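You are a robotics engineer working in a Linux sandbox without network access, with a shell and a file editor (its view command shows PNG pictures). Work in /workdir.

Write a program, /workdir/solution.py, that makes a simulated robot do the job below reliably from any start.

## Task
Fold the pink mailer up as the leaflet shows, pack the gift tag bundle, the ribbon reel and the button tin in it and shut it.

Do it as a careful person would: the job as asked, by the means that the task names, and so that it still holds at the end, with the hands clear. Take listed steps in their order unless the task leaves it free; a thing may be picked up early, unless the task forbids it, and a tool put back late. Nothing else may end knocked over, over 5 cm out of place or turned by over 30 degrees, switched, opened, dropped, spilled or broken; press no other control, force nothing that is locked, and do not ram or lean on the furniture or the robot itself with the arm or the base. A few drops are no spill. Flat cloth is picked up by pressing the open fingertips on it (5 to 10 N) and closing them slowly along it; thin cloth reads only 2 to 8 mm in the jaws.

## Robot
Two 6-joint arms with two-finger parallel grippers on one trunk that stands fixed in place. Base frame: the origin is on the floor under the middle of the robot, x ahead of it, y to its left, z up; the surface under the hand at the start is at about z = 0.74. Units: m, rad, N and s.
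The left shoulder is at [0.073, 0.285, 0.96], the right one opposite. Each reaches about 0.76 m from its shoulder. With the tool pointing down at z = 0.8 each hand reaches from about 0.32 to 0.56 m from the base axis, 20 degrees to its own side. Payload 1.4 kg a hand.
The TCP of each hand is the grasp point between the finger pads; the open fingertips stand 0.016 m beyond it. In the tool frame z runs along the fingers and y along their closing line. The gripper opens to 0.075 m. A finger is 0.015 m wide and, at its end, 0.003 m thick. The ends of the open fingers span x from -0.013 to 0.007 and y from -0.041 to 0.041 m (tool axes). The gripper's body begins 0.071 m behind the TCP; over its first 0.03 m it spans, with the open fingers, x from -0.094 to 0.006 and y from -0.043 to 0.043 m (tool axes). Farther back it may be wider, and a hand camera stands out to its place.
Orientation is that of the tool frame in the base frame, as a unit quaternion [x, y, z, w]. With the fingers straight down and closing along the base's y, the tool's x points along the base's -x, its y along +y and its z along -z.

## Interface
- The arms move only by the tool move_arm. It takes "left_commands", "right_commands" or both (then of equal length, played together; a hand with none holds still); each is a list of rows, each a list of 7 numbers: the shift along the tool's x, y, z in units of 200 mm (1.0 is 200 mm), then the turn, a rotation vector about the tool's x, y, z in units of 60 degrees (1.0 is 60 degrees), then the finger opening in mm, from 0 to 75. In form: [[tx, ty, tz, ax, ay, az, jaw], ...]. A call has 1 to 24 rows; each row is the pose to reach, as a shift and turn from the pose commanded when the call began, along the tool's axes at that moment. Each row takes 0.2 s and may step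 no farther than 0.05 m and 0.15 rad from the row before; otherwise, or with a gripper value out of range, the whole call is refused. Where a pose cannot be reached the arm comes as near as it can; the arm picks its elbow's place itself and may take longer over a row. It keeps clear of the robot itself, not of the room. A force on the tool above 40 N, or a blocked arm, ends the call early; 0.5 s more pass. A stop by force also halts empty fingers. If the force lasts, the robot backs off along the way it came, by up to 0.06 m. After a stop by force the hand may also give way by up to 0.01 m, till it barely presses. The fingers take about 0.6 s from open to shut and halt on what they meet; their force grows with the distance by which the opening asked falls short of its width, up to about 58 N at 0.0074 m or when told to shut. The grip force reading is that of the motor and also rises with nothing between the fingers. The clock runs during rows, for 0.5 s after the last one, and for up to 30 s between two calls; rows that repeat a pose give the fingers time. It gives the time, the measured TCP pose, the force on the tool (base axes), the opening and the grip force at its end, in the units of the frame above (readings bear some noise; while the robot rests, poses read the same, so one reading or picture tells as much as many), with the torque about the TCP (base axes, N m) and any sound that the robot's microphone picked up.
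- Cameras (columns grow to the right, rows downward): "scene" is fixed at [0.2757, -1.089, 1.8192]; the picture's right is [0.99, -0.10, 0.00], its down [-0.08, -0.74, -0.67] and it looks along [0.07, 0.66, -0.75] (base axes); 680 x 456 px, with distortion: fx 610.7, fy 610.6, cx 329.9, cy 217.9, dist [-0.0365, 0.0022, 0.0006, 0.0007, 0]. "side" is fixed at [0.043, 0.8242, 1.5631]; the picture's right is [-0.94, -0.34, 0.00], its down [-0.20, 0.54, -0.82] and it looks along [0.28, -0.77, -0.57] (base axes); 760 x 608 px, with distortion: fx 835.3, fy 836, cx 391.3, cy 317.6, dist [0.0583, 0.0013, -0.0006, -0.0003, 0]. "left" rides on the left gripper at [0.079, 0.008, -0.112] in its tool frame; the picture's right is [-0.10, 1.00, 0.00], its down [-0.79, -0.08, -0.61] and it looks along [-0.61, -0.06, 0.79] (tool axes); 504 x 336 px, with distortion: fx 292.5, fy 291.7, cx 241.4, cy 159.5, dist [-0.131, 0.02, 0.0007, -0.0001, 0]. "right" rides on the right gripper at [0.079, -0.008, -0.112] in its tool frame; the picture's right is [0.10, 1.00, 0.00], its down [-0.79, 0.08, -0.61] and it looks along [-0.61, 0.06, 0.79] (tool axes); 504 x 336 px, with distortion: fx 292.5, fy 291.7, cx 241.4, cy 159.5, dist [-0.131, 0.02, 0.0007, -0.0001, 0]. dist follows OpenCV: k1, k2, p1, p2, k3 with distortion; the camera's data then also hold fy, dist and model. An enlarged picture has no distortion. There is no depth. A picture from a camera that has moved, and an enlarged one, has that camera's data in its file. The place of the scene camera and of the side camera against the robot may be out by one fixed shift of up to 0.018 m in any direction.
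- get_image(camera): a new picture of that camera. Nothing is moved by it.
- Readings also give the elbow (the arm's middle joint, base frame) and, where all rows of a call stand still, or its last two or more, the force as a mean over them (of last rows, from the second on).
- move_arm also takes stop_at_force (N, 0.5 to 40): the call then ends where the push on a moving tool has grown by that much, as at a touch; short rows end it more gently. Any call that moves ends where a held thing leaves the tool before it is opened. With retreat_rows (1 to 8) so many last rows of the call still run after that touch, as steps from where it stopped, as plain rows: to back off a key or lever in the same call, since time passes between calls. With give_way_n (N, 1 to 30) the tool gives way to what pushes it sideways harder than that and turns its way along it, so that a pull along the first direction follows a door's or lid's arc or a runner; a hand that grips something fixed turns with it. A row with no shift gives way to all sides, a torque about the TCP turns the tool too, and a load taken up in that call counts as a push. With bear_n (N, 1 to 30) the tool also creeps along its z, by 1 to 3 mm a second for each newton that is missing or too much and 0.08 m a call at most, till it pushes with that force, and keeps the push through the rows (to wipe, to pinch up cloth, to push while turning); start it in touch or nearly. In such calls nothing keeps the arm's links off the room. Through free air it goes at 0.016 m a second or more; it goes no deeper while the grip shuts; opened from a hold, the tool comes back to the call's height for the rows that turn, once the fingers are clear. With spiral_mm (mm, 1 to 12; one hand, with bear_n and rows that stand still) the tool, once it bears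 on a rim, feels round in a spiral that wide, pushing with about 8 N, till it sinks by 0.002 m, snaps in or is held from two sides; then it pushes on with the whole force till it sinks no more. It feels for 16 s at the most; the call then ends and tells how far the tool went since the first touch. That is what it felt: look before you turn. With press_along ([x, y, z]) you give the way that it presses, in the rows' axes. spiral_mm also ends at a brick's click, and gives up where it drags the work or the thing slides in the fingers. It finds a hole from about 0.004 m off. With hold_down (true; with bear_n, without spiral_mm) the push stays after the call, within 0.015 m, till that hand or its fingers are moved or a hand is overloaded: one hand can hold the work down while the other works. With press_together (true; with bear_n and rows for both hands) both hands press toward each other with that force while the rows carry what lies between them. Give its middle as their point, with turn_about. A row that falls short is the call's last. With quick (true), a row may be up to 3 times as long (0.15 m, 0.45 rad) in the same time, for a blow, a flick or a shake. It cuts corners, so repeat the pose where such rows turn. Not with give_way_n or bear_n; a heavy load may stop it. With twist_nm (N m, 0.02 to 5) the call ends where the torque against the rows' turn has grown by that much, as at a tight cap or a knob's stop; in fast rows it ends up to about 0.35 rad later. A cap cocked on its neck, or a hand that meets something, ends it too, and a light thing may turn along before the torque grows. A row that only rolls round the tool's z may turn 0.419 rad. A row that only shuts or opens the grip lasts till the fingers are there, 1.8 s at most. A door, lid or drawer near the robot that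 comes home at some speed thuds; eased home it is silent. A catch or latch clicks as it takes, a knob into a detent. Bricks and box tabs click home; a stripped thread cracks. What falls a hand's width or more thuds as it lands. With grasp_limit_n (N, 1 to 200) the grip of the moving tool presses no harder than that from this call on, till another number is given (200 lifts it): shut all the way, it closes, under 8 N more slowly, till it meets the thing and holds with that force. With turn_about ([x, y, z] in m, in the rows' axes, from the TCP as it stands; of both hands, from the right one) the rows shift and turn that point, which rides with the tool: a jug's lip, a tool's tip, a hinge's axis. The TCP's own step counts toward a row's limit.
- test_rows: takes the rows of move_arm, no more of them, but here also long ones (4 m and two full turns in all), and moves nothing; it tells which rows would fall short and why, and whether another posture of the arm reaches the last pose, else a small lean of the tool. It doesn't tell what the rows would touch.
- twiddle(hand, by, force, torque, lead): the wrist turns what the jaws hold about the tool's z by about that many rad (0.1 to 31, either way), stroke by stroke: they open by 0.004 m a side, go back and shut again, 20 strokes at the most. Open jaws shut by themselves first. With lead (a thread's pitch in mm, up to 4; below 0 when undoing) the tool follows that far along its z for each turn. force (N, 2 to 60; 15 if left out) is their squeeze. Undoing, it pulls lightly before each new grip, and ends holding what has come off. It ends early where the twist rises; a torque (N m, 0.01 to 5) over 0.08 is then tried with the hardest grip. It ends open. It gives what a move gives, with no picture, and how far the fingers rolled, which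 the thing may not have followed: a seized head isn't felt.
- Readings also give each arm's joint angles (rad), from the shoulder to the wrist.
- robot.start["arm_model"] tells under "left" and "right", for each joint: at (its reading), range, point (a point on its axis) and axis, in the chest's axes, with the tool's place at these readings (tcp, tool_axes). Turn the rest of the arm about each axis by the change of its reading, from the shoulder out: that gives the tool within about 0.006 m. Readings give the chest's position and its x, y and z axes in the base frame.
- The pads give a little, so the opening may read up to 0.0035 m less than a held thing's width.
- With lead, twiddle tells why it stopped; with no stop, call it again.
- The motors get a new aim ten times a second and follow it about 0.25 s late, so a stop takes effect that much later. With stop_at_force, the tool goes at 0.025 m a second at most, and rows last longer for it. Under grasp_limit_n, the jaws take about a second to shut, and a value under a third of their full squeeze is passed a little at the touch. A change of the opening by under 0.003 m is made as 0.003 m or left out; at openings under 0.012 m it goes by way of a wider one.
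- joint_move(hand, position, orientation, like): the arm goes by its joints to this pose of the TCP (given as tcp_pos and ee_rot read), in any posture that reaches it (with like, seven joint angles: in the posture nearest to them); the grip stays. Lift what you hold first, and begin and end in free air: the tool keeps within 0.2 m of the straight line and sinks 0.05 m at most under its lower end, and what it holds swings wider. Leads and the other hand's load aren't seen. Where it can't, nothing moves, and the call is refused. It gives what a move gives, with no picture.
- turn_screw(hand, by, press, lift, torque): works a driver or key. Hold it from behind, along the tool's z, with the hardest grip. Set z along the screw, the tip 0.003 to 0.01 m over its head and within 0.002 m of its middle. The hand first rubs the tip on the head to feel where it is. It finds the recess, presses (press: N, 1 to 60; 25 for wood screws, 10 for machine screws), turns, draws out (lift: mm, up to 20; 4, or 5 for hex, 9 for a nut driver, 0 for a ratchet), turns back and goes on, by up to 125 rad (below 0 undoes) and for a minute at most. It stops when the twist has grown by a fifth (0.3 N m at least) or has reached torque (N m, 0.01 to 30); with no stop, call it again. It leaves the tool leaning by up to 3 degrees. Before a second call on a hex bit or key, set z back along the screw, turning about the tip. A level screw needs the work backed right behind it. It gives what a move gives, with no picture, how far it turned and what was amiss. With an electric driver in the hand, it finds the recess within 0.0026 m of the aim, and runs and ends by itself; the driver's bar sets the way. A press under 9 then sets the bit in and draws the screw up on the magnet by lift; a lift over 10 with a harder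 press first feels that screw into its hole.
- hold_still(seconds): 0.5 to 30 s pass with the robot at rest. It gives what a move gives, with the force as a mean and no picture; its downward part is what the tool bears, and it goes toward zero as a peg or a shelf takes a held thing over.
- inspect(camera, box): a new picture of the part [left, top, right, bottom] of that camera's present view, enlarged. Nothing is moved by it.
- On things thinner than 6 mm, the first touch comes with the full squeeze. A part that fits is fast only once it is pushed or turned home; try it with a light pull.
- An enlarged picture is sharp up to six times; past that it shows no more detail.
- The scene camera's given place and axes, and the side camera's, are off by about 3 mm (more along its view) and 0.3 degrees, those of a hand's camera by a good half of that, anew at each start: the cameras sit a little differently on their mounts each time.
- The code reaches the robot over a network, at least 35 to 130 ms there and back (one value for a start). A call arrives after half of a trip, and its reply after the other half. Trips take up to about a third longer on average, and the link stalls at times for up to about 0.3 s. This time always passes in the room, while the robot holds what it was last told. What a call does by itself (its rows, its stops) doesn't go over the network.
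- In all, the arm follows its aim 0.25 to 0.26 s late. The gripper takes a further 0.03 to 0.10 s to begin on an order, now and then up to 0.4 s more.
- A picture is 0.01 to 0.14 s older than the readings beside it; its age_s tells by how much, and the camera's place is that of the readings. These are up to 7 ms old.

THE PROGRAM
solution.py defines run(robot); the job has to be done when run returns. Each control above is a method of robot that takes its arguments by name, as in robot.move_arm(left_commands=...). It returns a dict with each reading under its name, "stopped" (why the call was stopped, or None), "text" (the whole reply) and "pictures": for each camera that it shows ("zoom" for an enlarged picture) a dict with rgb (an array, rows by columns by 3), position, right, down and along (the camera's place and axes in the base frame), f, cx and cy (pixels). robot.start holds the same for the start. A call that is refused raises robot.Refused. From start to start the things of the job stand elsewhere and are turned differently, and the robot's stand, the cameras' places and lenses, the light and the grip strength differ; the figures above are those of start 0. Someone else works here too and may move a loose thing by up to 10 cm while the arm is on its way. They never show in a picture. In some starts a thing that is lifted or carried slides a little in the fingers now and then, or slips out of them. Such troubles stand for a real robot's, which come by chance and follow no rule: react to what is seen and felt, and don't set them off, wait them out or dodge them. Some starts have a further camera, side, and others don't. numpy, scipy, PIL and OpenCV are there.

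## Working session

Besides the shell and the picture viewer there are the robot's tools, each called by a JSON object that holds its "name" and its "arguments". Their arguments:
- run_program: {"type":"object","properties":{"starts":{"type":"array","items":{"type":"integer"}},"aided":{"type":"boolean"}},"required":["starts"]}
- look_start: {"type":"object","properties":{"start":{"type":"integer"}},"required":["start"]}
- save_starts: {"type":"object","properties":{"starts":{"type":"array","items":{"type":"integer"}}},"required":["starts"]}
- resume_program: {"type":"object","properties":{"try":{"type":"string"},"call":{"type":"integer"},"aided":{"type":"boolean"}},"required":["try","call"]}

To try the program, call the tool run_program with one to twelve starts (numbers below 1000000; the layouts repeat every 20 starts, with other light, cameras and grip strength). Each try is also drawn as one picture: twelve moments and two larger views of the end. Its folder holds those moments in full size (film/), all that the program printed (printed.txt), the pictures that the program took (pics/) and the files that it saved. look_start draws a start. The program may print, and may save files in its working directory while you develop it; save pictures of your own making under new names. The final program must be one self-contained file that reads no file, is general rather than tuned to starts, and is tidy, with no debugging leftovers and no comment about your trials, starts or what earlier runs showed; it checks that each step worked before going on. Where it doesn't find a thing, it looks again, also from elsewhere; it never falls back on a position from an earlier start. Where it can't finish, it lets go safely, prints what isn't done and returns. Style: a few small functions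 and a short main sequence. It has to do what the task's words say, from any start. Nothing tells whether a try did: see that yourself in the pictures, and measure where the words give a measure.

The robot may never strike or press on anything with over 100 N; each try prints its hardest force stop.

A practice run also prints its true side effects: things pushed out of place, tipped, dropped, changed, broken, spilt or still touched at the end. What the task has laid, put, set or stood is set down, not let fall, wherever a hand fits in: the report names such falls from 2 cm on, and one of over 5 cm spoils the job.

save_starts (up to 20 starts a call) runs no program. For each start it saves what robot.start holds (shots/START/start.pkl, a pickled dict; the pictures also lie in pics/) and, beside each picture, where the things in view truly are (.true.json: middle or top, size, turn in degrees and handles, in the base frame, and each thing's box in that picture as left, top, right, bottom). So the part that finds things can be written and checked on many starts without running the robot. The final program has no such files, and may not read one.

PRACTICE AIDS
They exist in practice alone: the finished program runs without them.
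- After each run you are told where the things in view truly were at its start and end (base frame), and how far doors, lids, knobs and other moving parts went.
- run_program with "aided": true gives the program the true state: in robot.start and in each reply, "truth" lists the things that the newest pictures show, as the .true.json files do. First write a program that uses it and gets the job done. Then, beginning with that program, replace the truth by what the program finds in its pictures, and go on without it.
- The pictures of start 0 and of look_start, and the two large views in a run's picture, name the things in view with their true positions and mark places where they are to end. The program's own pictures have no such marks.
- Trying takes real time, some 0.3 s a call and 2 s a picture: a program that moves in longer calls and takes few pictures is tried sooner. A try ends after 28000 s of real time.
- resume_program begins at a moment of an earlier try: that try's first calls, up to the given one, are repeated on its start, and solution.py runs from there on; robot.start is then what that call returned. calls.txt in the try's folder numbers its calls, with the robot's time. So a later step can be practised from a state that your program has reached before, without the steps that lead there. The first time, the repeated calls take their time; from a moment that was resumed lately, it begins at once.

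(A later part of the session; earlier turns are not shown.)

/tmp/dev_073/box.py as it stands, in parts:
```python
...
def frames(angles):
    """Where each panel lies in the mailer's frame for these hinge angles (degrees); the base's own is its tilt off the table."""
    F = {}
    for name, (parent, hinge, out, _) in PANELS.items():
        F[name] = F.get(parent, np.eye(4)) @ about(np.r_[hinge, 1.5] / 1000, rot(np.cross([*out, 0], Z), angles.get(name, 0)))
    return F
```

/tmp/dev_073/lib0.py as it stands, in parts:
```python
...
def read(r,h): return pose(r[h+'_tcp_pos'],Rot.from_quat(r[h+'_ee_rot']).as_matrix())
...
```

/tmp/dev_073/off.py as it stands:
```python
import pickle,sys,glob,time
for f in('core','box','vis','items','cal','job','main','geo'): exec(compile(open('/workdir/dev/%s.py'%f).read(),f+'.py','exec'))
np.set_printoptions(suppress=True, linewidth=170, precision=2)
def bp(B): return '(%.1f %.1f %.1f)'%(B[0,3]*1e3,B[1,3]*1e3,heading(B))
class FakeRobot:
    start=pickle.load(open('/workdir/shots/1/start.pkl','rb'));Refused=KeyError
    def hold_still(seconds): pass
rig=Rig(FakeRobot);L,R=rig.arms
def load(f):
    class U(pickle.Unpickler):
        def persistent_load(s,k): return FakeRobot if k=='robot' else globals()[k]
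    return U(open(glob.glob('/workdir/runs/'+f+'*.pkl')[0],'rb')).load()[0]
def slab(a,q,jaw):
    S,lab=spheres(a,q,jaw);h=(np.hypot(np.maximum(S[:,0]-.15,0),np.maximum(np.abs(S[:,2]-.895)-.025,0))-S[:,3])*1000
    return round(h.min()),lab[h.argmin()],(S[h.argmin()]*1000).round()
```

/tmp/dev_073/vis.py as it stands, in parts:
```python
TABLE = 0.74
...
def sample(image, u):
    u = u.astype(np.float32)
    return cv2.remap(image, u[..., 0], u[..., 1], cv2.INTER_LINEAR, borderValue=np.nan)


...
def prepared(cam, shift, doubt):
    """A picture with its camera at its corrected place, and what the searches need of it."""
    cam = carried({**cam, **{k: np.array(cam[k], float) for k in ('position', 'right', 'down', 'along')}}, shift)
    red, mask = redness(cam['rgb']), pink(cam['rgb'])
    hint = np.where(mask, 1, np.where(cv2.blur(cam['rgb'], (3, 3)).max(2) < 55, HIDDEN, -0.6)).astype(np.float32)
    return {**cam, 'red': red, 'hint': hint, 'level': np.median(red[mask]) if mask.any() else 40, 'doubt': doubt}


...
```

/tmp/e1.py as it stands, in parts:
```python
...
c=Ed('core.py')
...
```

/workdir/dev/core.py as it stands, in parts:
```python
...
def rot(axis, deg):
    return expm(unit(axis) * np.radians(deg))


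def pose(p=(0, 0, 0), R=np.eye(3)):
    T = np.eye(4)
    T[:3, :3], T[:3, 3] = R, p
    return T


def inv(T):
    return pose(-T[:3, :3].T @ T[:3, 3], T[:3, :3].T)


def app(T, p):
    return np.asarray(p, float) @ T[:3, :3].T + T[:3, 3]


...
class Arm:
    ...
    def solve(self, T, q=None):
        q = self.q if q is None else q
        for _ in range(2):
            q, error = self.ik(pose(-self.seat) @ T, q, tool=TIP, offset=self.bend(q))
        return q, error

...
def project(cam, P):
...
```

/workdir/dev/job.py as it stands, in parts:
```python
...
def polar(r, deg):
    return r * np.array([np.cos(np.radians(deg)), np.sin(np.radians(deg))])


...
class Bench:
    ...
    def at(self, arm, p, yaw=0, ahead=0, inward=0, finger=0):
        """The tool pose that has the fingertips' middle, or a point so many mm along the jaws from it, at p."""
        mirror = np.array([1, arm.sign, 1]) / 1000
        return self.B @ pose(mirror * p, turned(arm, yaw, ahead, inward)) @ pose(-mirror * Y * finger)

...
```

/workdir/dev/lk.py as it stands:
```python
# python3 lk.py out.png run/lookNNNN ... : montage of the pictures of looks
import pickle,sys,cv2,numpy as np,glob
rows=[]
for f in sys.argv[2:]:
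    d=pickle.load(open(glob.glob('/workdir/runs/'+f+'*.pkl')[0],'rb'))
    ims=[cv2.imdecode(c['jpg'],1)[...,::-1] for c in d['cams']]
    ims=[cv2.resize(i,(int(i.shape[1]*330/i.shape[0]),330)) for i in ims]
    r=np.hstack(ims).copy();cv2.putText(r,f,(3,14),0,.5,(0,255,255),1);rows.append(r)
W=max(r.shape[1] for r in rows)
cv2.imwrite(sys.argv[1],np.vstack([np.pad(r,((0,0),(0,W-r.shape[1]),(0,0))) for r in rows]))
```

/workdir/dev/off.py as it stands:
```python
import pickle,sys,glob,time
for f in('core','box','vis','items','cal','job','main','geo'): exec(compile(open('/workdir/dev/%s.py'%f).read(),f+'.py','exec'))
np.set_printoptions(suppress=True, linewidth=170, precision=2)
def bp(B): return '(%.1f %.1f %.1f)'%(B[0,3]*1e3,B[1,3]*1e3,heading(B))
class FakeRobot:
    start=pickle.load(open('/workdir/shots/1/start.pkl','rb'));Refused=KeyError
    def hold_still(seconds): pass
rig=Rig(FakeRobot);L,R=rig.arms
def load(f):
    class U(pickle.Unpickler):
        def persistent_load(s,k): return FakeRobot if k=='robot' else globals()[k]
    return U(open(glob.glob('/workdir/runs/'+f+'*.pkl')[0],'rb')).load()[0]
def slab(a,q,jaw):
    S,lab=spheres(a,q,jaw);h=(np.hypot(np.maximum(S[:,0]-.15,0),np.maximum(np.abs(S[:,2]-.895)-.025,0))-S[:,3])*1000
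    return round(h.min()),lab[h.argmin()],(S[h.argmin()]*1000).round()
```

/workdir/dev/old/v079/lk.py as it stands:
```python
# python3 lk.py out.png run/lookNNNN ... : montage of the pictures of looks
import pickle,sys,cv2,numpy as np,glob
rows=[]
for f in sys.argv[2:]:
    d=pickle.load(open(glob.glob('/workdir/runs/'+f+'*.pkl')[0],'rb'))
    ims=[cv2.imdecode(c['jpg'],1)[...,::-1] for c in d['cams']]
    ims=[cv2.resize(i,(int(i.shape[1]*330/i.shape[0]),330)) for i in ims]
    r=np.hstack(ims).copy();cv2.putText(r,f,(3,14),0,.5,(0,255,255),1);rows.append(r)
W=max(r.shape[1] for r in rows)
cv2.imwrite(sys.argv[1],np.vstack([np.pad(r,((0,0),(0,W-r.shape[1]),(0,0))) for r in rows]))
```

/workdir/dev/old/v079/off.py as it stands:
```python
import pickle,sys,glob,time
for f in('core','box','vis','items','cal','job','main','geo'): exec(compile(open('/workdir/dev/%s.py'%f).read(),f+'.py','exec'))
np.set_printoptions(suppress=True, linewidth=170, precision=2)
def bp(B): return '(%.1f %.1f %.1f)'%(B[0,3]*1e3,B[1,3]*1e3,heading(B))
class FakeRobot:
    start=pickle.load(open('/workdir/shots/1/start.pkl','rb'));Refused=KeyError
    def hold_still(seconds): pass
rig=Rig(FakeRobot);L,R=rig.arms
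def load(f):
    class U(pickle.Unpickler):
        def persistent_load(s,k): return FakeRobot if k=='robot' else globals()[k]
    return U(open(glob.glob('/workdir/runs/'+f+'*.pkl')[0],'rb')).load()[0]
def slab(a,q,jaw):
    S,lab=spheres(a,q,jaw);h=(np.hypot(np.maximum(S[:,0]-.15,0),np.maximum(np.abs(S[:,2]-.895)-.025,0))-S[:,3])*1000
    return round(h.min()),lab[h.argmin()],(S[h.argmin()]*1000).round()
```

```bash
cd /workdir/dev; cat > /tmp/t2.py <<'E'
exec(open('/workdir/dev/off.py').read())
def cams_of(d):
    return [prepared({**c,'rgb':cv2.imdecode(c['jpg'],1)},np.eye(4),c['doubt']) for c in d['cams']]
def lid_angle(cams,B,angles,dbg=False):
    P=np.array([(u,v,0) for u in (170,185,200) for v in range(-78,79,6)])/1000
    out=[]
    for a in range(10,94,2):
        Q=app(B@frames({**angles,'lid':a})['lid'],P)
        out.append(np.any([sample(cam['hint'],project(cam,Q)[None])[0]<-0.4 for cam in cams],0).mean())
    out=np.array(out)
    return [10+2*np.argmax(np.r_[out<t,True]) for t in (0.02,0.05,0.1)],out.min()
for f in sorted(glob.glob('/workdir/runs/079_*/look*.pkl')+glob.glob('/workdir/runs/08*/look*.pkl')):
    d=pickle.load(open(f,'rb'))
    if d['who'] in('close/look','start_lid/look'):
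        B,ang=d['fit'];print(f[14:],'fit %.0f true %.0f'%(ang['lid'],d['at'].get('lid',-1)),*lid_angle(cams_of(d),B,ang))
E
python3 /tmp/t2.py
```

```text
079_start102/look0700.pkl fit 44 true 45 [np.int64(94), np.int64(94), np.int64(94)] 0.6790123456790124
079_start102/look0731.pkl fit 47 true 48 [np.int64(94), np.int64(94), np.int64(94)] 0.5555555555555556
079_start102/look0770.pkl fit 42 true -1 [np.int64(44), np.int64(44), np.int64(44)] 0.0
079_start102/look0801.pkl fit 47 true -1 [np.int64(94), np.int64(94), np.int64(94)] 0.16049382716049382
079_start105/look0583.pkl fit 42 true 42 [np.int64(94), np.int64(42), np.int64(42)] 0.037037037037037035
079_start105/look0614.pkl fit 33 true 34 [np.int64(94), np.int64(94), np.int64(50)] 0.09876543209876543
079_start105/look0645.pkl fit 48 true 48 [np.int64(94), np.int64(62), np.int64(54)] 0.037037037037037035
079_start105/look0676.pkl fit 39 true -1 [np.int64(94), np.int64(94), np.int64(94)] 0.1111111111111111
079_start107/look0561.pkl fit 40 true -1 [np.int64(94), np.int64(94), np.int64(94)] 0.12345679012345678
079_start107/look0600.pkl fit 37 true 37 [np.int64(94), np.int64(94), np.int64(94)] 0.2839506172839506
079_start107/look0628.pkl fit 31 true 31 [np.int64(94), np.int64(94), np.int64(32)] 0.07407407407407407
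079_start107/look0659.pkl fit 48 true 48 [np.int64(94), np.int64(94), np.int64(94)] 0.2222222222222222
079_start109/look0633.pkl fit 22 true -1 [np.int64(94), np.int64(94), np.int64(94)] 0.3950617283950617
079_start109/look0672.pkl fit 69 true 68 [np.int64(94), np.int64(94), np.int64(94)] 0.12345679012345678
079_start109/look0681.pkl fit 49 true 49 [np.int64(94), np.int64(94), np.int64(94)] 0.18518518518518517
079_start109/look0720.pkl fit 46 true 45 [np.int64(94), np.int64(94), np.int64(94)] 0.49382716049382713
079_start112/look0613.pkl fit 43 true 43 [np.int64(94), np.int64(94), np.int64(94)] 0.9753086419753086
079_start112/look0652.pkl fit 34 true 34 [np.int64(94), np.int64(94), np.int64(94)] 0.9259259259259259
079_start112/look0683.pkl fit 48 true 48 [np.int64(94), np.int64(94), np.int64(94)] 0.8148148148148148
079_start112/look0722.pkl fit 43 true 43 [np.int64(94), np.int64(94), np.int64(94)] 0.7037037037037037
079_start114/look0542.pkl fit 20 true 20 [np.int64(94), np.int64(94), np.int64(94)] 0.20987654320987653
079_start114/look0573.pkl fit 69 true 68 [np.int64(94), np.int64(94), np.int64(94)] 0.49382716049382713
079_start114/look0582.pkl fit 48 true 49 [np.int64(94), np.int64(94), np.int64(94)] 0.5185185185185185
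079_start114/look0613.pkl fit 50 true 50 [np.int64(94), np.int64(94), np.int64(94)] 0.5802469135802469
079_start117/look0556.pkl fit 84 true 91 [np.int64(94), np.int64(94), np.int64(94)] 0.19753086419753085
079_start117/look0565.pkl fit 87 true 91 [np.int64(94), np.int64(94), np.int64(94)] 0.32098765432098764
079_start117/look0574.pkl fit 87 true 91 [np.int64(94), np.int64(94), np.int64(94)] 0.18518518518518517
079_start119/look0566.pkl fit 41 true 41 [np.int64(94), np.int64(94), np.int64(94)] 0.4074074074074074
079_start119/look0597.pkl fit 48 true 48 [np.int64(94), np.int64(94), np.int64(94)] 0.1728395061728395
079_start119/look0636.pkl fit 42 true 42 [np.int64(46), np.int64(46), np.int64(44)] 0.0
079_start119/look0667.pkl fit 88 true 38 [np.int64(94), np.int64(94), np.int64(94)] 0.2839506172839506
082_start105/look0566.pkl fit 32 true 31 [np.int64(94), np.int64(94), np.int64(94)] 0.2345679012345679
082_start105/look0607.pkl fit 69 true 69 [np.int64(94), np.int64(94), np.int64(94)] 0.13580246913580246
082_start105/look0616.pkl fit 88 true 91 [np.int64(94), np.int64(94), np.int64(94)] 0.24691358024691357
083_start105/look0566.pkl fit 33 true 32 [np.int64(94), np.int64(94), np.int64(94)] 0.20987654320987653
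083_start105/look0604.pkl fit 47 true 47 [np.int64(94), np.int64(94), np.int64(94)] 0.13580246913580246
```

```bash
cd /workdir/dev; python3 lk.py /tmp/a.png 079_start117/look0574 079_start112/look0613 079_start119/look0667 082_start105/look0607
```

```text
(no output)
```

View /tmp/a.png

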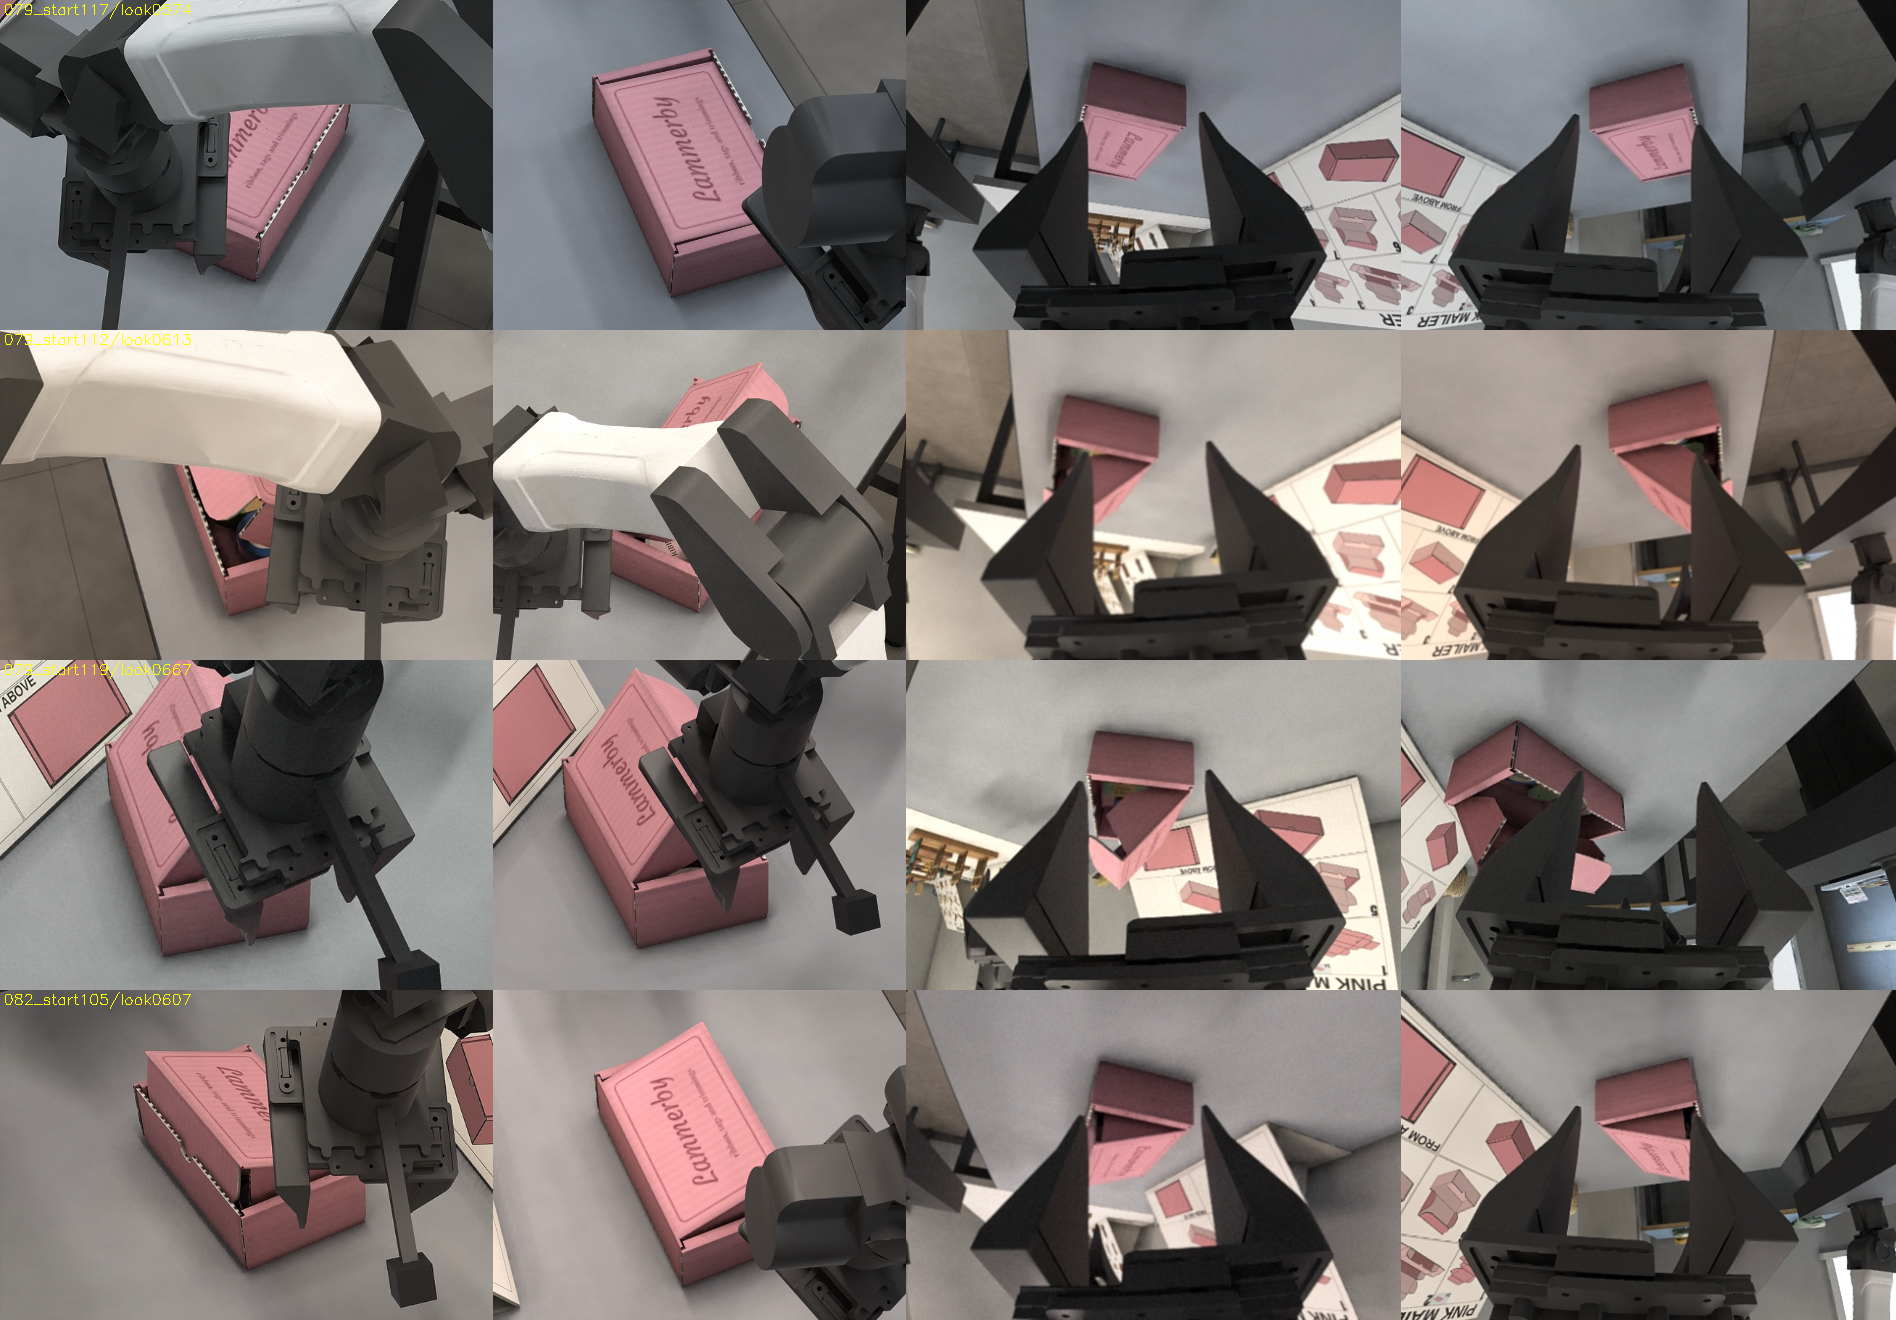

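```bash
cd /workdir/dev; sed -i 's/lid_angle(cams_of(d),B,ang)/lid_angle(cams_of(d)[-2:],B,ang)/; s/\[10+2\*np.argmax(np.r_\[out<t,True\])/[int(10+2*np.argmax(np.r_[out<t,True]))/; s/,out.min()/,round(out.min(),2)/' /tmp/t2.py; python3 /tmp/t2.py
```

```text
079_start102/look0700.pkl fit 44 true 45 [94, 94, 94] 0.48
079_start102/look0731.pkl fit 47 true 48 [94, 94, 94] 0.33
079_start102/look0770.pkl fit 42 true -1 [44, 44, 44] 0.0
079_start102/look0801.pkl fit 47 true -1 [94, 94, 94] 0.16
079_start105/look0583.pkl fit 42 true 42 [42, 40, 40] 0.0
079_start105/look0614.pkl fit 33 true 34 [34, 34, 32] 0.0
079_start105/look0645.pkl fit 48 true 48 [50, 50, 50] 0.0
079_start105/look0676.pkl fit 39 true -1 [40, 40, 38] 0.0
079_start107/look0561.pkl fit 40 true -1 [68, 42, 38] 0.01
079_start107/look0600.pkl fit 37 true 37 [40, 38, 38] 0.0
079_start107/look0628.pkl fit 31 true 31 [32, 32, 32] 0.0
079_start107/look0659.pkl fit 48 true 48 [48, 48, 46] 0.0
079_start109/look0633.pkl fit 22 true -1 [34, 32, 32] 0.0
079_start109/look0672.pkl fit 69 true 68 [94, 94, 72] 0.1
079_start109/look0681.pkl fit 49 true 49 [94, 94, 94] 0.11
079_start109/look0720.pkl fit 46 true 45 [50, 50, 50] 0.0
079_start112/look0613.pkl fit 43 true 43 [94, 94, 94] 0.48
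079_start112/look0652.pkl fit 34 true 34 [36, 36, 34] 0.0
079_start112/look0683.pkl fit 48 true 48 [94, 94, 94] 0.27
079_start112/look0722.pkl fit 43 true 43 [94, 50, 44] 0.02
079_start114/look0542.pkl fit 20 true 20 [22, 22, 20] 0.0
079_start114/look0573.pkl fit 69 true 68 [70, 70, 68] 0.0
079_start114/look0582.pkl fit 48 true 49 [50, 50, 48] 0.0
079_start114/look0613.pkl fit 50 true 50 [52, 52, 50] 0.0
079_start117/look0556.pkl fit 84 true 91 [94, 86, 80] 0.02
079_start117/look0565.pkl fit 87 true 91 [94, 94, 94] 0.15
079_start117/look0574.pkl fit 87 true 91 [92, 90, 88] 0.01
079_start119/look0566.pkl fit 41 true 41 [94, 94, 94] 0.26
079_start119/look0597.pkl fit 48 true 48 [94, 50, 50] 0.04
079_start119/look0636.pkl fit 42 true 42 [46, 46, 44] 0.0
079_start119/look0667.pkl fit 88 true 38 [40, 40, 38] 0.0
082_start105/look0566.pkl fit 32 true 31 [34, 34, 34] 0.0
082_start105/look0607.pkl fit 69 true 69 [94, 70, 68] 0.02
082_start105/look0616.pkl fit 88 true 91 [94, 88, 86] 0.05
083_start105/look0566.pkl fit 33 true 32 [36, 34, 34] 0.0
083_start105/look0604.pkl fit 47 true 47 [94, 94, 94] 0.11
```

```bash
cd /workdir/dev; cat > /tmp/t2.py <<'E'
exec(open('/workdir/dev/off.py').read())
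def cams_of(d):
    return [prepared({**c,'rgb':cv2.imdecode(c['jpg'],1)},np.eye(4),c['doubt']) for c in d['cams']]
def curve(cams,B,angles):
    P=np.array([(u,v,0) for u in (170,180,190,200) for v in range(-78,79,6)])/1000
    out=[]
    for a in range(10,94,4):
        Q=app(B@frames({**angles,'lid':a})['lid'],P)
        out.append(np.all([sample(cam['hint'],project(cam,Q)[None])[0]>0.5 for cam in cams],0).mean())
    return np.array(out)
print(' '*44,' '.join('%2d'%a for a in range(10,94,4)))
for f in sorted(glob.glob('/workdir/runs/079_*/look*.pkl')+glob.glob('/workdir/runs/08*/look*.pkl')):
    d=pickle.load(open(f,'rb'))
    if d['who'] in('close/look','start_lid/look'):
        B,ang=d['fit'];print(f[14:],'fit %.0f true %3.0f  '%(ang['lid'],d['at'].get('lid',-1)),' '.join('%2d'%min(99,100*c) for c in curve(cams_of(d)[-2:],B,ang)))
E
python3 /tmp/t2.py
```

```text
                                             10 14 18 22 26 30 34 38 42 46 50 54 58 62 66 70 74 78 82 86 90
079_start102/look0700.pkl fit 44 true  45    0  0  0  0  0  0  0  0  6 35 30 25 19 12 12 12 11 11 11 11 11
079_start102/look0731.pkl fit 47 true  48    0  0  0  0  0  0  0  0  0 21 64 69 57 46 44 41 42 42 40 38 37
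079_start102/look0770.pkl fit 42 true  -1    0  0  0  0  0  0  4 20 62 99 99 92 90 91 89 79 70 60 39 36 24
079_start102/look0801.pkl fit 47 true  -1    0  0  0  0  0  0  0  0  0  0 52 52 49 39 40 38 37 39 37 37 34
079_start105/look0583.pkl fit 42 true  42    0  0  0  0  0  0  0  9 24 16 12 11  5  0  0  0  0  0  0  0  0
079_start105/look0614.pkl fit 33 true  34    0 14 17 22 20 43 99 99 97 93 85 66 63 68 59 43 37 41 53 59 48
079_start105/look0645.pkl fit 48 true  48    0  0  0  0  0  0  0  0  0  0 67 62 48 42 36 33 31 30 30 30 31
079_start105/look0676.pkl fit 39 true  -1    0  0  1  2  3  9 15 27 37 39 43 42 42 44 50 49 45 38 31 33 31
079_start107/look0561.pkl fit 40 true  -1    0  0  0  0  0  0  0  9  8  0  0  0  0  0  0  0  0  1  6  0  4
079_start107/look0600.pkl fit 37 true  37    0  0  0  0  0  9 40 94 99 99 95 89 87 87 86 75 68 66 63 54 42
079_start107/look0628.pkl fit 31 true  31    0  0  2  6 25 50 66 61 70 71 69 61 57 48 38 25 26 24 25 21 15
079_start107/look0659.pkl fit 48 true  48    0  0  0  0  0  0  0  0  0 22 57 52 48 46 41 40 39 37 38 35 30
079_start109/look0633.pkl fit 22 true  -1    0  0  0  0  0  0  0  0  0  0  0  0  0  0  0  0  4 15 25 48 56
079_start109/look0672.pkl fit 69 true  68    0  0  0  0  0  0  0  0  0  0  0  0  3 31 57 76 84 81 81 78 80
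079_start109/look0681.pkl fit 49 true  49    0  0  0  0  0  0  0  0  0 16 70 76 67 61 52 47 42 41 38 35 34
079_start109/look0720.pkl fit 46 true  45    0  0  0  0  0  0  0  0  1 34 99 99 90 87 87 84 77 73 67 59 57
079_start112/look0613.pkl fit 43 true  43    0  0  0  0  0  0  0  2 15 13 11  8  1  0  0  0  0  0  0  1  1
079_start112/look0652.pkl fit 34 true  34    0  0  0  0  5 34 86 99 99 97 89 81 66 65 63 52 46 39 43 61 50
079_start112/look0683.pkl fit 48 true  48    0  0  0  0  0  0  0  0  0  0 66 67 59 51 44 38 36 35 32 33 30
079_start112/look0722.pkl fit 43 true  43    0  0  0  0  0  1  3  9 16 36 37 40 45 50 50 50 47 41 43 46 36
079_start114/look0542.pkl fit 20 true  20    0  0  1  0  0  0  0  0  0  0  0  0  0  0  0  0  4  9 13 25 38
079_start114/look0573.pkl fit 69 true  68    0  0  0  0  0  0  0  0  0  0  0  0 14 42 63 82 85 80 79 76 75
079_start114/look0582.pkl fit 48 true  49    0  0  0  0  0  0  0  0  0 32 97 91 81 74 62 59 52 49 47 45 38
079_start114/look0613.pkl fit 50 true  50    0  0  0  0  0  0  0  0  0  3 65 84 73 64 55 45 44 43 44 45 46
079_start117/look0556.pkl fit 84 true  91    0  0  0  0  0  0  0  0  0  0  0  0  0  0  0  4 10 14 17 22 27
079_start117/look0565.pkl fit 87 true  91    0  0  0  0  0  0  0  0  0  0  0  0  0  0  0  6 17 29 40 50 60
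079_start117/look0574.pkl fit 87 true  91    0  0  0  0  0  0  0  0  0  0  0  0  0  0  0  6 15 28 40 50 62
079_start119/look0566.pkl fit 41 true  41    0  0  0  0  0  0  0  8 25 25 12 10  8  8  4  0  0  0  0  0  1
079_start119/look0597.pkl fit 48 true  48    0  0  0  0  0  0  0  0  0 31 80 75 65 52 49 42 38 37 39 40 40
079_start119/look0636.pkl fit 42 true  42    0  0  0  0  0  0  0 14 48 99 98 94 88 87 81 75 75 71 62 54 50
079_start119/look0667.pkl fit 88 true  38    0  0  0  0  0  4  6 12 26 28 28 24 32 38 42 35 41 34 30 37 38
082_start105/look0566.pkl fit 32 true  31    0  0  0  0  0  0 99 99 81 80 80 67 59 46 37 27 17 24 31 29 23
082_start105/look0607.pkl fit 69 true  69    0  0  0  0  0  0  0  0  0  0  0  0 12 33 49 62 63 62 60 62 62
082_start105/look0616.pkl fit 88 true  91    0  0  0  0  0  0  0  0  0  0  0  0  0  0  0  9 21 34 46 57 66
083_start105/look0566.pkl fit 33 true  32    0  0  0  0  0  0 80 98 84 75 73 65 53 46 39 27 23 23 31 31 26
083_start105/look0604.pkl fit 47 true  47    0  0  0  0  0  0  0  0  0 29 64 55 48 41 36 32 29 26 28 28 27
```

```bash
cd /workdir/runs; for d in 075_* 078_* 079_*; do echo "$d $(awk '/fold the side walls/{f=1} /pack the things/{f=0} {if(!f && /look fold\/look/) p=$0; if(f && !s){print p; s=1} if(f && /look (right_back|fold_side)|click/) print}' $d/log.txt | sed -E 's/.*(right_back|fold_side|fold)\/look \([^)]*\)( moved\([^)]*\))? err\([^)]*\)/\1/; s/.*HEARD.*click.*/CLICK/; s/ [ti][RL]=[^ ]*//g' | tr '\n' '|' | cut -c1-260)"; done
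```

```text
075_start61 fold back=78/78 feR=96/95 beR=90/?|right_back back=89/89|CLICK|fold_side back=88/88 oR=89/?|CLICK|fold_side back=89/89 oL=89/90|
075_start62 
075_start63 
075_start64 fold back=80/81 feR=101/95 beR=88/?|right_back back=89/89 feR=101/95|fold_side back=84/84 oR=87/?|CLICK|fold_side back=89/88 oR=89/?|CLICK|fold_side back=89/89 oL=89/?|
075_start67 
075_start68 fold back=80/81 feR=98/93 beR=96/?|right_back back=88/89|CLICK|fold_side back=87/89 oR=89/?|CLICK|fold_side back=89/89 oL=87/?|
075_start70 fold back=78/78 feL=101/94 feR=100/96 beR=91/?|right_back back=89/90 feL=101/94|CLICK|fold_side back=87/88 feL=101/94 oR=88/?|CLICK|fold_side back=89/89 oL=89/?|
075_start71 fold back=78/80 feR=98/91 beR=93/?|right_back back=89/90 feR=98/91|CLICK|fold_side back=88/88 oR=88/?|CLICK|fold_side back=89/89 oL=86/?|
075_start72 fold back=80/80 feR=88/92 beR=87/?|right_back back=90/90|CLICK|fold_side back=88/88 oR=90/?|CLICK|fold_side back=89/89 oL=89/?|
075_start74 fold back=78/79 wL=-4/-16 feR=106/93 beR=90/?|right_back back=88/89 wL=-4/-16|fold_side back=81/83 wL=-5/-16 oR=52/?|right_back back=88/89 wL=-6/-16|fold_side back=86/87 wL=-7/-16 oR=51/?|fold_side back=87/89 wL=-8/-16 oR=52/?|
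075_start78 
075_start79 
078_start80 fold back=79/80 feR=94/96 beR=90/?|right_back back=89/90|CLICK|fold_side back=88/88 oR=88/?|CLICK|fold_side back=89/89 oL=89/?|
078_start82 fold back=80/80 feR=87/94 beR=82/?|right_back back=89/90 beL=94/88|CLICK|fold_side back=88/88 beL=94/88 oR=88/?|CLICK|fold_side back=89/89 oL=90/?|
078_start83 fold back=79/80 beL=67/87 feR=101/94 beR=90/?|right_back back=89/89 beL=67/87|CLICK|fold_side back=89/88 beL=68/86 oR=88/?|CLICK|fold_side back=89/89 oL=92/?|
078_start85 fold back=79/80 feR=93/96 beR=88/?|right_back back=89/90|CLICK|fold_side back=88/89 oR=87/?|CLICK|fold_side back=89/89 oL=89/?|
078_start87 
078_start89 fold back=80/80 feR=91/95 beR=91/?|right_back back=90/90|CLICK|fold_side back=88/89 oR=89/?|CLICK|fold_side back=89/89 oL=91/?|
078_start93 fold back=80/80 feR=90/95 beR=84/?|right_back back=89/90|CLICK|fold_side back=88/88 oR=89/?|CLICK|fold_side back=89/89 oL=90/?|
078_start94 fold back=78/79 feR=91/96 beR=87/?|right_back back=89/89|CLICK|fold_side back=88/89 oR=86/?|CLICK|fold_side back=89/89 oL=93/90|
078_start98 
078_start99 fold back=80/80 feR=101/95 beR=96/?|right_back back=89/90|CLICK|fold_side back=88/89 oR=88/?|CLICK|fold_side back=89/89 oL=88/90|
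079_start100 fold back=80/81 feR=88/94 beR=79/?|right_back back=90/90|fold_side back=83/83 oR=52/?|right_back back=90/90|fold_side back=87/88 oR=51/?|fold_side base=0/19 back=90/89 oL=1/19 beR=90/84 oR=61/38|
079_start102 fold back=80/81 feR=99/93 beR=96/?|right_back back=89/89|fold_side back=84/84 oR=78/?|fold_side back=84/84 oR=78/?|CLICK|fold_side back=89/88 oR=89/?|CLICK|fold_side back=89/89 oL=89/?|
079_start103 fold back=79/80 feL=102/93 feR=97/92 beR=90/?|right_back back=89/89 feL=102/93|fold_side back=84/84 feL=102/93 oR=85/90|fold_side back=84/84 feL=102/93 oR=56/90|fold_side back=84/84 feL=102/93 oR=85/90|
079_start105 fold back=83/83 feR=91/95 beR=88/?|right_back back=91/91|CLICK|fold_side back=88/89 oR=88/?|CLICK|fold_side back=89/89 oL=90/?|
079_start107 fold back=79/79 feR=93/93 beR=91/?|right_back back=89/90|CLICK|fold_side back=88/88 oR=88/?|CLICK|fold_side back=89/89 oL=89/?|
079_start109 fold back=77/78 feL=105/96 feR=96/94 beR=91/?|right_back back=89/90 feL=105/96|CLICK|fold_side back=88/89 feL=104/96 oR=88/?|CLICK|fold_side back=89/89 oL=90/?|
079_start112 fold back=79/80 feR=87/94 beR=84/?|right_back back=90/90 feR=88/94|CLICK|fold_side back=88/88 oR=88/?|CLICK|fold_side back=89/89 oL=89/90|
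079_start113 fold back=79/79 feR=99/94 beR=89/?|right_back back=89/90|fold_side back=82/82 oR=51/?|right_back back=89/90|fold_side back=86/86 oR=48/?|fold_side back=87/88 oR=50/?|
079_start114 fold back=80/81 feR=102/92 beR=91/?|right_back back=89/90 feR=102/92|CLICK|fold_side back=88/89 oR=88/?|CLICK|fold_side back=89/89 oL=91/?|
079_start117 fold back=79/80 feR=89/94 beR=83/?|right_back back=90/90|CLICK|fold_side back=88/89 oR=89/?|CLICK|fold_side back=89/89 oL=89/?|
079_start118 
079_start119 fold back=78/79 feL=102/92 feR=99/94 beR=89/?|right_back back=89/89 feL=102/92|CLICK|fold_side back=88/89 feL=102/92 oR=88/89|CLICK|fold_side back=89/89 oL=90/?|
```

```bash
cd /workdir/dev; cat > /tmp/t3.py <<'E'
exec(open('/workdir/dev/off.py').read())
job=load('079_start118/ck1_131');arm=job.right;self=job
print(np.degrees(arm.range))
for B in ((0.3294,0,55.5),(0.345,0,46.5),(0.3337,0,44),(0.38,0,-3)):
    job.B=pose([*B[:2],TABLE],rot(Z,B[2]))
    def place(u, z):
        return self.at(arm, (u, 25, z), 90, np.interp(app(self.B, [u / 1000, -0.025, 0])[0], (0.165, 0.21, 0.27), (-17, -6, 10)), 30)
    def behind(back, front=27):
        edge = np.array([51.3, 1.5]) + polar(102.6, 180 - back) + polar(53.4, 180 - back - front) + polar(4.5, 270 - back - front)
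        return place(*(edge - polar(12, 180 - max(back + front, 73))))
    q=arm.rest
    for T in [place(-113,3.5)]+[behind(a) for a in (0,15,30,50,75)]:
        q,e=arm.solve(T,q);print(B,app(inv(job.B),T[:3,3])*1000,np.degrees(q).round(),round(np.degrees(e[1]),1))
E
python3 /tmp/t3.py
```

```text
[[-148.  173.]
 [ -88.  118.]
 [   2.  175.]
 [ -88.   88.]
 [   2.  178.]
 [-118.  118.]]
(0.3294, 0, 55.5) [-113.   -25.     3.5] [  31.   26.  131.   29.   63. -112.] 4.9
(0.3294, 0, 55.5) [-97.41 -25.    10.26] [  32.   27.  127.   32.   62. -112.] 3.8
(0.3294, 0, 55.5) [-86.99 -25.    48.97] [  32.   22.  122.   41.   62. -112.] 3.2
(0.3294, 0, 55.5) [-66.9  -25.    83.66] [  33.   21.  114.   50.   61. -112.] 2.0
(0.3294, 0, 55.5) [-28.35 -25.   119.42] [  35.   25.   99.   61.   60. -112.] 0.0
(0.3294, 0, 55.5) [ 28.95 -25.   142.03] [  38.   35.   79.   70.   60. -109.] 0.0
(0.345, 0, 46.5) [-113.   -25.     3.5] [  31.   26.  132.   25.   60. -107.] 0.0
(0.345, 0, 46.5) [-97.41 -25.    10.26] [  32.   27.  129.   27.   60. -106.] 0.0
(0.345, 0, 46.5) [-86.99 -25.    48.97] [  32.   22.  124.   37.   60. -105.] 0.0
(0.345, 0, 46.5) [-66.9  -25.    83.66] [  33.   20.  116.   45.   60. -104.] 0.0
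(0.345, 0, 46.5) [-28.35 -25.   119.42] [  35.   24.  102.   55.   60. -102.] 0.0
(0.345, 0, 46.5) [ 28.95 -25.   142.03] [  36.   34.   81.   65.   60. -100.] 0.0
(0.3337, 0, 44) [-113.   -25.     3.5] [  33.   23.  137.   20.   60. -101.] 0.0
(0.3337, 0, 44) [-97.41 -25.    10.26] [  34.   24.  133.   22.   60. -100.] 0.0
(0.3337, 0, 44) [-86.99 -25.    48.97] [  34.   19.  128.   32.   60. -100.] 0.0
(0.3337, 0, 44) [-66.9  -25.    83.66] [ 35.  17. 120.  41.  60. -99.] 0.0
(0.3337, 0, 44) [-28.35 -25.   119.42] [ 36.  20. 106.  51.  61. -98.] 0.0
(0.3337, 0, 44) [ 28.95 -25.   142.03] [ 37.  30.  86.  61.  61. -96.] 0.0
(0.38, 0, -3) [-113.   -25.     3.5] [ 53.  24. 140. -11.  82. -32.] 0.0
(0.38, 0, -3) [-97.41 -25.    10.26] [ 51.  23. 138.  -9.  81. -34.] 0.0
(0.38, 0, -3) [-86.99 -25.    48.97] [ 49.  16. 135.   2.  81. -35.] 0.0
(0.38, 0, -3) [-66.9  -25.    83.66] [ 47.  13. 128.  12.  79. -38.] 0.0
(0.38, 0, -3) [-28.35 -25.   119.42] [ 42.  14. 117.  23.  77. -42.] 0.0
(0.38, 0, -3) [ 28.95 -25.   142.03] [ 36.  21. 102.  33.  74. -48.] 0.0
```

```bash
cd /workdir/dev; cat dry.py; cat geo.py | head -60; grep -h "meet the robot" ../runs/07[5-9]*/log.txt | cut -c1-220
```

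```text
# offline dry run: python3 dry.py foot [first step] ; reports the least clearances per routine
exec(open('/workdir/dev/off.py').read())
import traceback,collections
FOOT=float(sys.argv[1]);EDGE=FOOT-.405
REP=collections.OrderedDict();SWEPT=[];ROWS=[0]
Arm.lag=lambda s,q:np.zeros((2,6))
FLEX=FLEX*0
_plan=Arm.plan
def plan(s,path,push):
    s.real=_plan(s,path,0*push);return _plan(s,path,push)
Arm.plan=plan
def who():
    n=[f.name for f in traceback.extract_stack() if f.filename in('job.py','main.py','cal.py') and f.name not in('<lambda>','until','fold','stroke','carry')]
    return '/'.join(n[-2:]) if n[-1] in('stand_by','pinch','release','slide','bend','step_aside','roll') else n[-1]
def play(self,commands,jaws={},carry=False,**o):
    w=who();rep=REP.setdefault(w,{});n=len(next(iter(commands.values())));ROWS[0]+=n+2.5
    for i in range(n):
        for a,q in commands.items():
            a.qc=q[i];r=a.real[min(i,len(a.real)-1)] if a.real else a.q;step=np.degrees(np.abs(r-a.q).max());rep['jump']=min(rep.get('jump',(99,))[0],30-step),a.tag
            a.q=r;a.jaw=jaws[a][i] if a in jaws else a.jaw;a.width=max(a.jaw,3 if w not in('pick','put_in') else job.thing-1.5);a.read=a.cmd=a.fk(a.q)
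        if i%2 and i<n-1: continue
        SS={a:spheres(a,a.q,a.jaw) for a in self.arms}
        def note(k,v,txt):
            if v<rep.get(k,(1e9,))[0]: rep[k]=(v,txt+(' '+str((app(inv(job.B),a.tip()[:3,3])*1000).round()) if k in('slab','leaf','box') or w=='put_in' else ''))
        CC={a:spheres(a,a.qc,a.jaw)[0] for a in self.arms};d,p,r=min(clearance(SS[L][0],SS[R][0]),clearance(CC[L],CC[R]));note('arms',d*1000-22,SS[L][1][p]+'/'+SS[R][1][r])
        for a in commands:
            S,lab=SS[a];lab=np.array(lab);m=np.degrees(np.minimum(a.qc-a.range[:,0],a.range[:,1]-a.qc));note('joint',m.min(),a.tag+'J%d'%(m.argmin()+1))
            note('askew',10-np.degrees(gap(a.tip(),a.goal)[1]) if i==n-1 else 99,a.tag)
            h=np.where(lab!='finger',(S[:,2]-S[:,3]-.74)*1000,999);note('table',h.min()-10,a.tag+lab[h.argmin()])
            h=np.minimum(chest(S,lab),chest(CC[a],lab));note('slab',h.min(),a.tag+lab[h.argmin()])
            h=((FOOT-S[:,0])*.883+(S[:,2]-.74)*.47-S[:,3])*1000;note('leaf',h.min(),a.tag+lab[h.argmin()])
            SWEPT.append(S[S[:,2]-S[:,3]<.74+.030])
            if o.get('_free') or w.endswith(('stand_by','step_aside','put_in','pick')):
                for pn,d in panel_dist(S,job.B,job.angles).items():
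                    if (not w.endswith('stand_by') or i>0) and not(pn=='base' and w=='put_in'): note('box'+lab[d.argmin()]*(w=='put_in'),d.min(),a.tag+lab[d.argmin()]+':'+pn)
        if job.angles['front']>0 and w!='fold_front':
            P=np.concatenate([app(job.B@T,RIMS[k][0]) for k,T in frames(job.angles).items()]);note('boxleaf',(((FOOT-P[:,0])*.883+(P[:,2]-.74)*.47)*1000).min(),'')
            P=P[P[:,2]<.76];SWEPT.append(np.c_[P[::3],np.zeros(len(P[::3]))]);note('edge',(job.B[0,3]-EDGE)*1000-30,'')
    for a in commands: a.real=[]
    return True
Rig.play=play
_move=Rig.move
def move(self,paths,*a,**k):
    if k.get('free'): k['_free']=True
    return _move(self,paths,*a,**k)
Rig.move=move
Rig.settle=lambda *a,**k:None
Rig.clicks=property(lambda s:time.time(),lambda s,v:None)
Eyes.measure=lambda s,B,angles,before,loose:(B,{**angles,'lid':91} if angles['lid']==75 else dict(angles))
Eyes.sight=lambda s,a:None
Eyes.calibrate=lambda s:np.zeros(0)
Eyes.align=Eyes.around=lambda *a:None
find_mailer=lambda *a:pose([float(sys.argv[2]) if len(sys.argv)>2 else EDGE+.1,float(sys.argv[3]) if len(sys.argv)>3 else -.05,TABLE],rot(Z,float(sys.argv[4]) if len(sys.argv)>4 else 15))
find_leaflet=lambda c:FOOT
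job=Job(FakeRobot);L,R=job.rig.arms;job.B=find_mailer()
WORLD={n:pose([x,y,TABLE],rot(Z,t)) for n,(x,y,t) in zip(THINGS,eval(sys.argv[5]) if len(sys.argv)>5 else ((EDGE+.2,.35,40),(EDGE+.1,-.36,0),(EDGE+.27,-.33,0)))};IN=set()
find_thing=lambda c,n,*a,**k:WORLD[n]
Eyes.hand=lambda *a:None
covered=lambda c,B:time.time()*1e9
_stow,_shove=Job.stow,Job.shove
_fetch=Job.fetch
def fetch(s,a,n,t): print('fetch',n,t);s.thing=THINGS[n][0];_fetch(s,a,n,t);WORLD[n]=pose([*t,TABLE])
Job.fetch=fetch
def stow(s,n,v):
    s.thing=THINGS[n][0];T=WORLD[n];_stow(s,n,v)
    if WORLD[n] is T: IN.add(n)
def shove(s,a,n,T,t): print('shove',n,T[:2,3],t);_shove(s,a,n,T,t);WORLD[n]=pose([*t,TABLE],T[:3,:3])
Job.stow,Job.shove=stow,shove
SW={}
try:
    for name,f in job.steps():
        SWEPT.clear();f();SW[name]=np.concatenate(SWEPT)
except Failed as e: print('FAILED',e,[f.name for f in traceback.extract_tb(e.__traceback__)])
for w,rep in REP.items():
    s=' '.join('%s=%.0f(%s)'%(k,*v) for k,v in rep.items() if v[0]<dict(joint=9,askew=5,jump=10).get(k,15))
    if s: print('%-26s'%w,s)
print('rows',ROWS[0],'->',ROWS[0]*.2,'s')
pickle.dump(SW,open('/tmp/swept_%s.pkl'%sys.argv[1],'wb'))
def line(a,b,r,n): return [[*(np.array(a,float)+(np.array(b,float)-a)*s),r] for s in np.linspace(0,1,n)]
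def tool_spheres(jaw,sign):
    S=[]
    for s in(1,-1):
        for z in(1.5,5,9,14,20,27,35,44,54,64,73):
            r=np.interp(z,[0,28,55,75],[3,6.5,15,22])/2;back=np.interp(z,[0,28,55,66,73],[-7.5,-31,-55,-70,-98]);y=s*(jaw/2+r)
            S+=line([6-r,y,-z],[back+r,y,-z],r,int((6-back)/(2.2*r))+2)
    nf=len(S)
    for x in(-82,-57,-31,-6):
        for y in(-30,0,30): S.append([x,y,-95,13])
    S+=line([-44,0,-125],[-44,0,-195],29,4)+[[-84,0,-118,15]]+line([-10,0,-144],[80,8*sign,-144],6,8)+[[88,8*sign,-142,17]]
    return np.array(S)/1000,nf
def spheres(a,q,jaw):
    T,P,A=a.chain(q);T=T@TIP;S,nf=tool_spheres(jaw,a.sign);S[:,:3]=app(T,S[:,:3])
    W=app(T,[-.044,0,-.184]);out=A[4]*np.sign(A[4]@(P[4]-W))
    f=unit(P[2]-P[3])
    E=line(W+out*.045,W+out*.075,0.03,2)+line(P[3]-A[3]*.012,P[3]+A[3]*.012,.034,2)+line(P[3]+f*.04,P[2],.035,7)
    lab=['finger']*nf+['rail']*12+['cyl']*5+['cam']*9+['j5']*2+['j4']*2+['fore']*7
    return np.vstack([S,E]),lab
def clearance(S1,S2):
    D=np.linalg.norm(S1[:,None,:3]-S2[None,:,:3],axis=2)-S1[:,None,3]-S2[None,:,3]
    i,j=np.unravel_index(D.argmin(),D.shape);return D[i,j],i,j
def panel_dist(S,B,ang):
    out={}
    for n,F in frames(ang).items():
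        p=app(inv(B@F),S[:,:3])*1000;poly=np.array(PANELS[n][3],np.float32)
        d=np.array([max(0,-cv2.pointPolygonTest(poly,(float(a),float(b)),True)) for a,b in p[:,:2]])
        out[n]=np.hypot(d,p[:,2]-1.5)-1.5-S[:,3]*1000
    return out
def check(rig,B,poses,ang={},label='',near=12):
    """poses {arm:(T,jaw)}"""
    SS={};s=label
    for a,(T,jaw) in poses.items():
        q,e=a.ik(T,np.radians([-40*a.sign,50,90,40,90,0]),tool=TIP);S,lab=spheres(a,q,jaw);SS[a]=S
        s+=' | %s'%a.side[0].upper()
        if e[0]>.001 or e[1]>.02: s+=' UNREACH(%.0fmm %.0fdeg)'%(e[0]*1e3,np.degrees(e[1]))
        m=np.degrees(np.minimum(q-a.range[:,0],a.range[:,1]-q));
        if m.min()<18: s+=' J%d:%.0f'%(m.argmin()+1,m.min())
        h=(S[:,2]-S[:,3]-.74)*1000;h[:lab.index('rail')//2][:8]=99;k=[i for i in range(len(S)) if lab[i]!='finger'];i=k[h[k].argmin()]
        if h[i]<30: s+=' table:%s %.0f'%(lab[i],h[i])
        d=(np.hypot(np.maximum(S[:,0]-.15,0),np.maximum(np.abs(S[:,2]-.895)-.025,0))-S[:,3])*1000
        if d.min()<35: s+=' slab:%s %.0f'%(lab[d.argmin()],d.min())
        for n,d in panel_dist(S,B,ang).items():
            i=d.argmin()
            if d[i]<near: s+=' %s:%s@%.0f %.0f'%(n,lab[i],-1000*app(inv(T),S[i,:3])[2],d[i])
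    if len(SS)==2:
        d,i,j=clearance(*SS.values());s+=' || arms %.0f %s/%s'%(d*1000,lab[i],lab[j])
    print(s)
def margin(a,T):
    """least joint margin in degrees (negative: beyond), ignoring limits in IK"""
    q0,_=a.ik(T,np.radians([-40*a.sign,50,90,40,90,0]),tool=TIP)
    q,e=a.ik(T,q0,limits=False,tool=TIP)
    if e[0]>.002 or e[1]>.03: return -99
    return np.degrees(np.minimum(q-a.range[:,0],a.range[:,1]-q)).min()
def poly_dist(poly,p):
    a=np.array(poly,float);b=np.roll(a,-1,0);d=b-a
    t=(((p[:,None]-a)*d).sum(2)/(d*d).sum(1).clip(1e-9)).clip(0,1)
    D=np.linalg.norm(p[:,None]-a-t[...,None]*d,axis=2).min(1)
    return np.where(within(poly,p/1000),0,D)
def panel_dist(S,B,ang):
 253 HEARD fold_walls/raise_base right hand out of reach, approached as far as the arm can row 7 (row 7: the arm would meet the robot's body; short by 0.005 m and 0.0 rad)
 268 HEARD fold_walls/raise_base right hand out of reach, approached as far as the arm can row 10 (row 10: the arm would meet the robot's body; short by 0.024 m and 0.017 
 298 HEARD fold_walls/raise_base right hand out of reach, approached as far as the arm can row 7 (row 7: the arm would meet the robot's body; short by 0.007 m and 0.017 ra
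 171 HEARD fold_walls/flip_front right hand out of reach, approached as far as the arm can row 2 (row 2: the arm would meet the robot's body; short by 0.021 m and 0.035 ra
 177 HEARD fold_walls/back_off right hand out of reach, approached as far as the arm can row 1 (row 1: the arm would meet the robot's body; short by 0.02 m and 0.0 rad)
 627 HEARD lower_lid/swing right hand out of reach, approached as far as the arm can row 7 (row 7: the arm would meet the robot's body; short by 0.006 m and 0.017 ra
 628 HEARD lower_lid/swing right hand out of reach, approached as far as the arm can row 1 (row 1: the arm would meet the robot's body; short by 0.007 m and 0.017 ra
 156 HEARD fold_walls/raise_base right hand out of reach, approached as far as the arm can row 22 (row 22: the arm would meet the robot's body; short by 0.014 m and 0.0 ra
 190 HEARD fold_walls/raise_base right hand out of reach, approached as far as the arm can row 10 (row 10: the arm would meet the robot's body; short by 0.007 m and 0.0 ra
 234 HEARD fold_walls/raise_base left hand out of reach, approached as far as the arm can row 3 (row 3: the arm would meet the robot's body; short by 0.005 m and 0.017 ra
```

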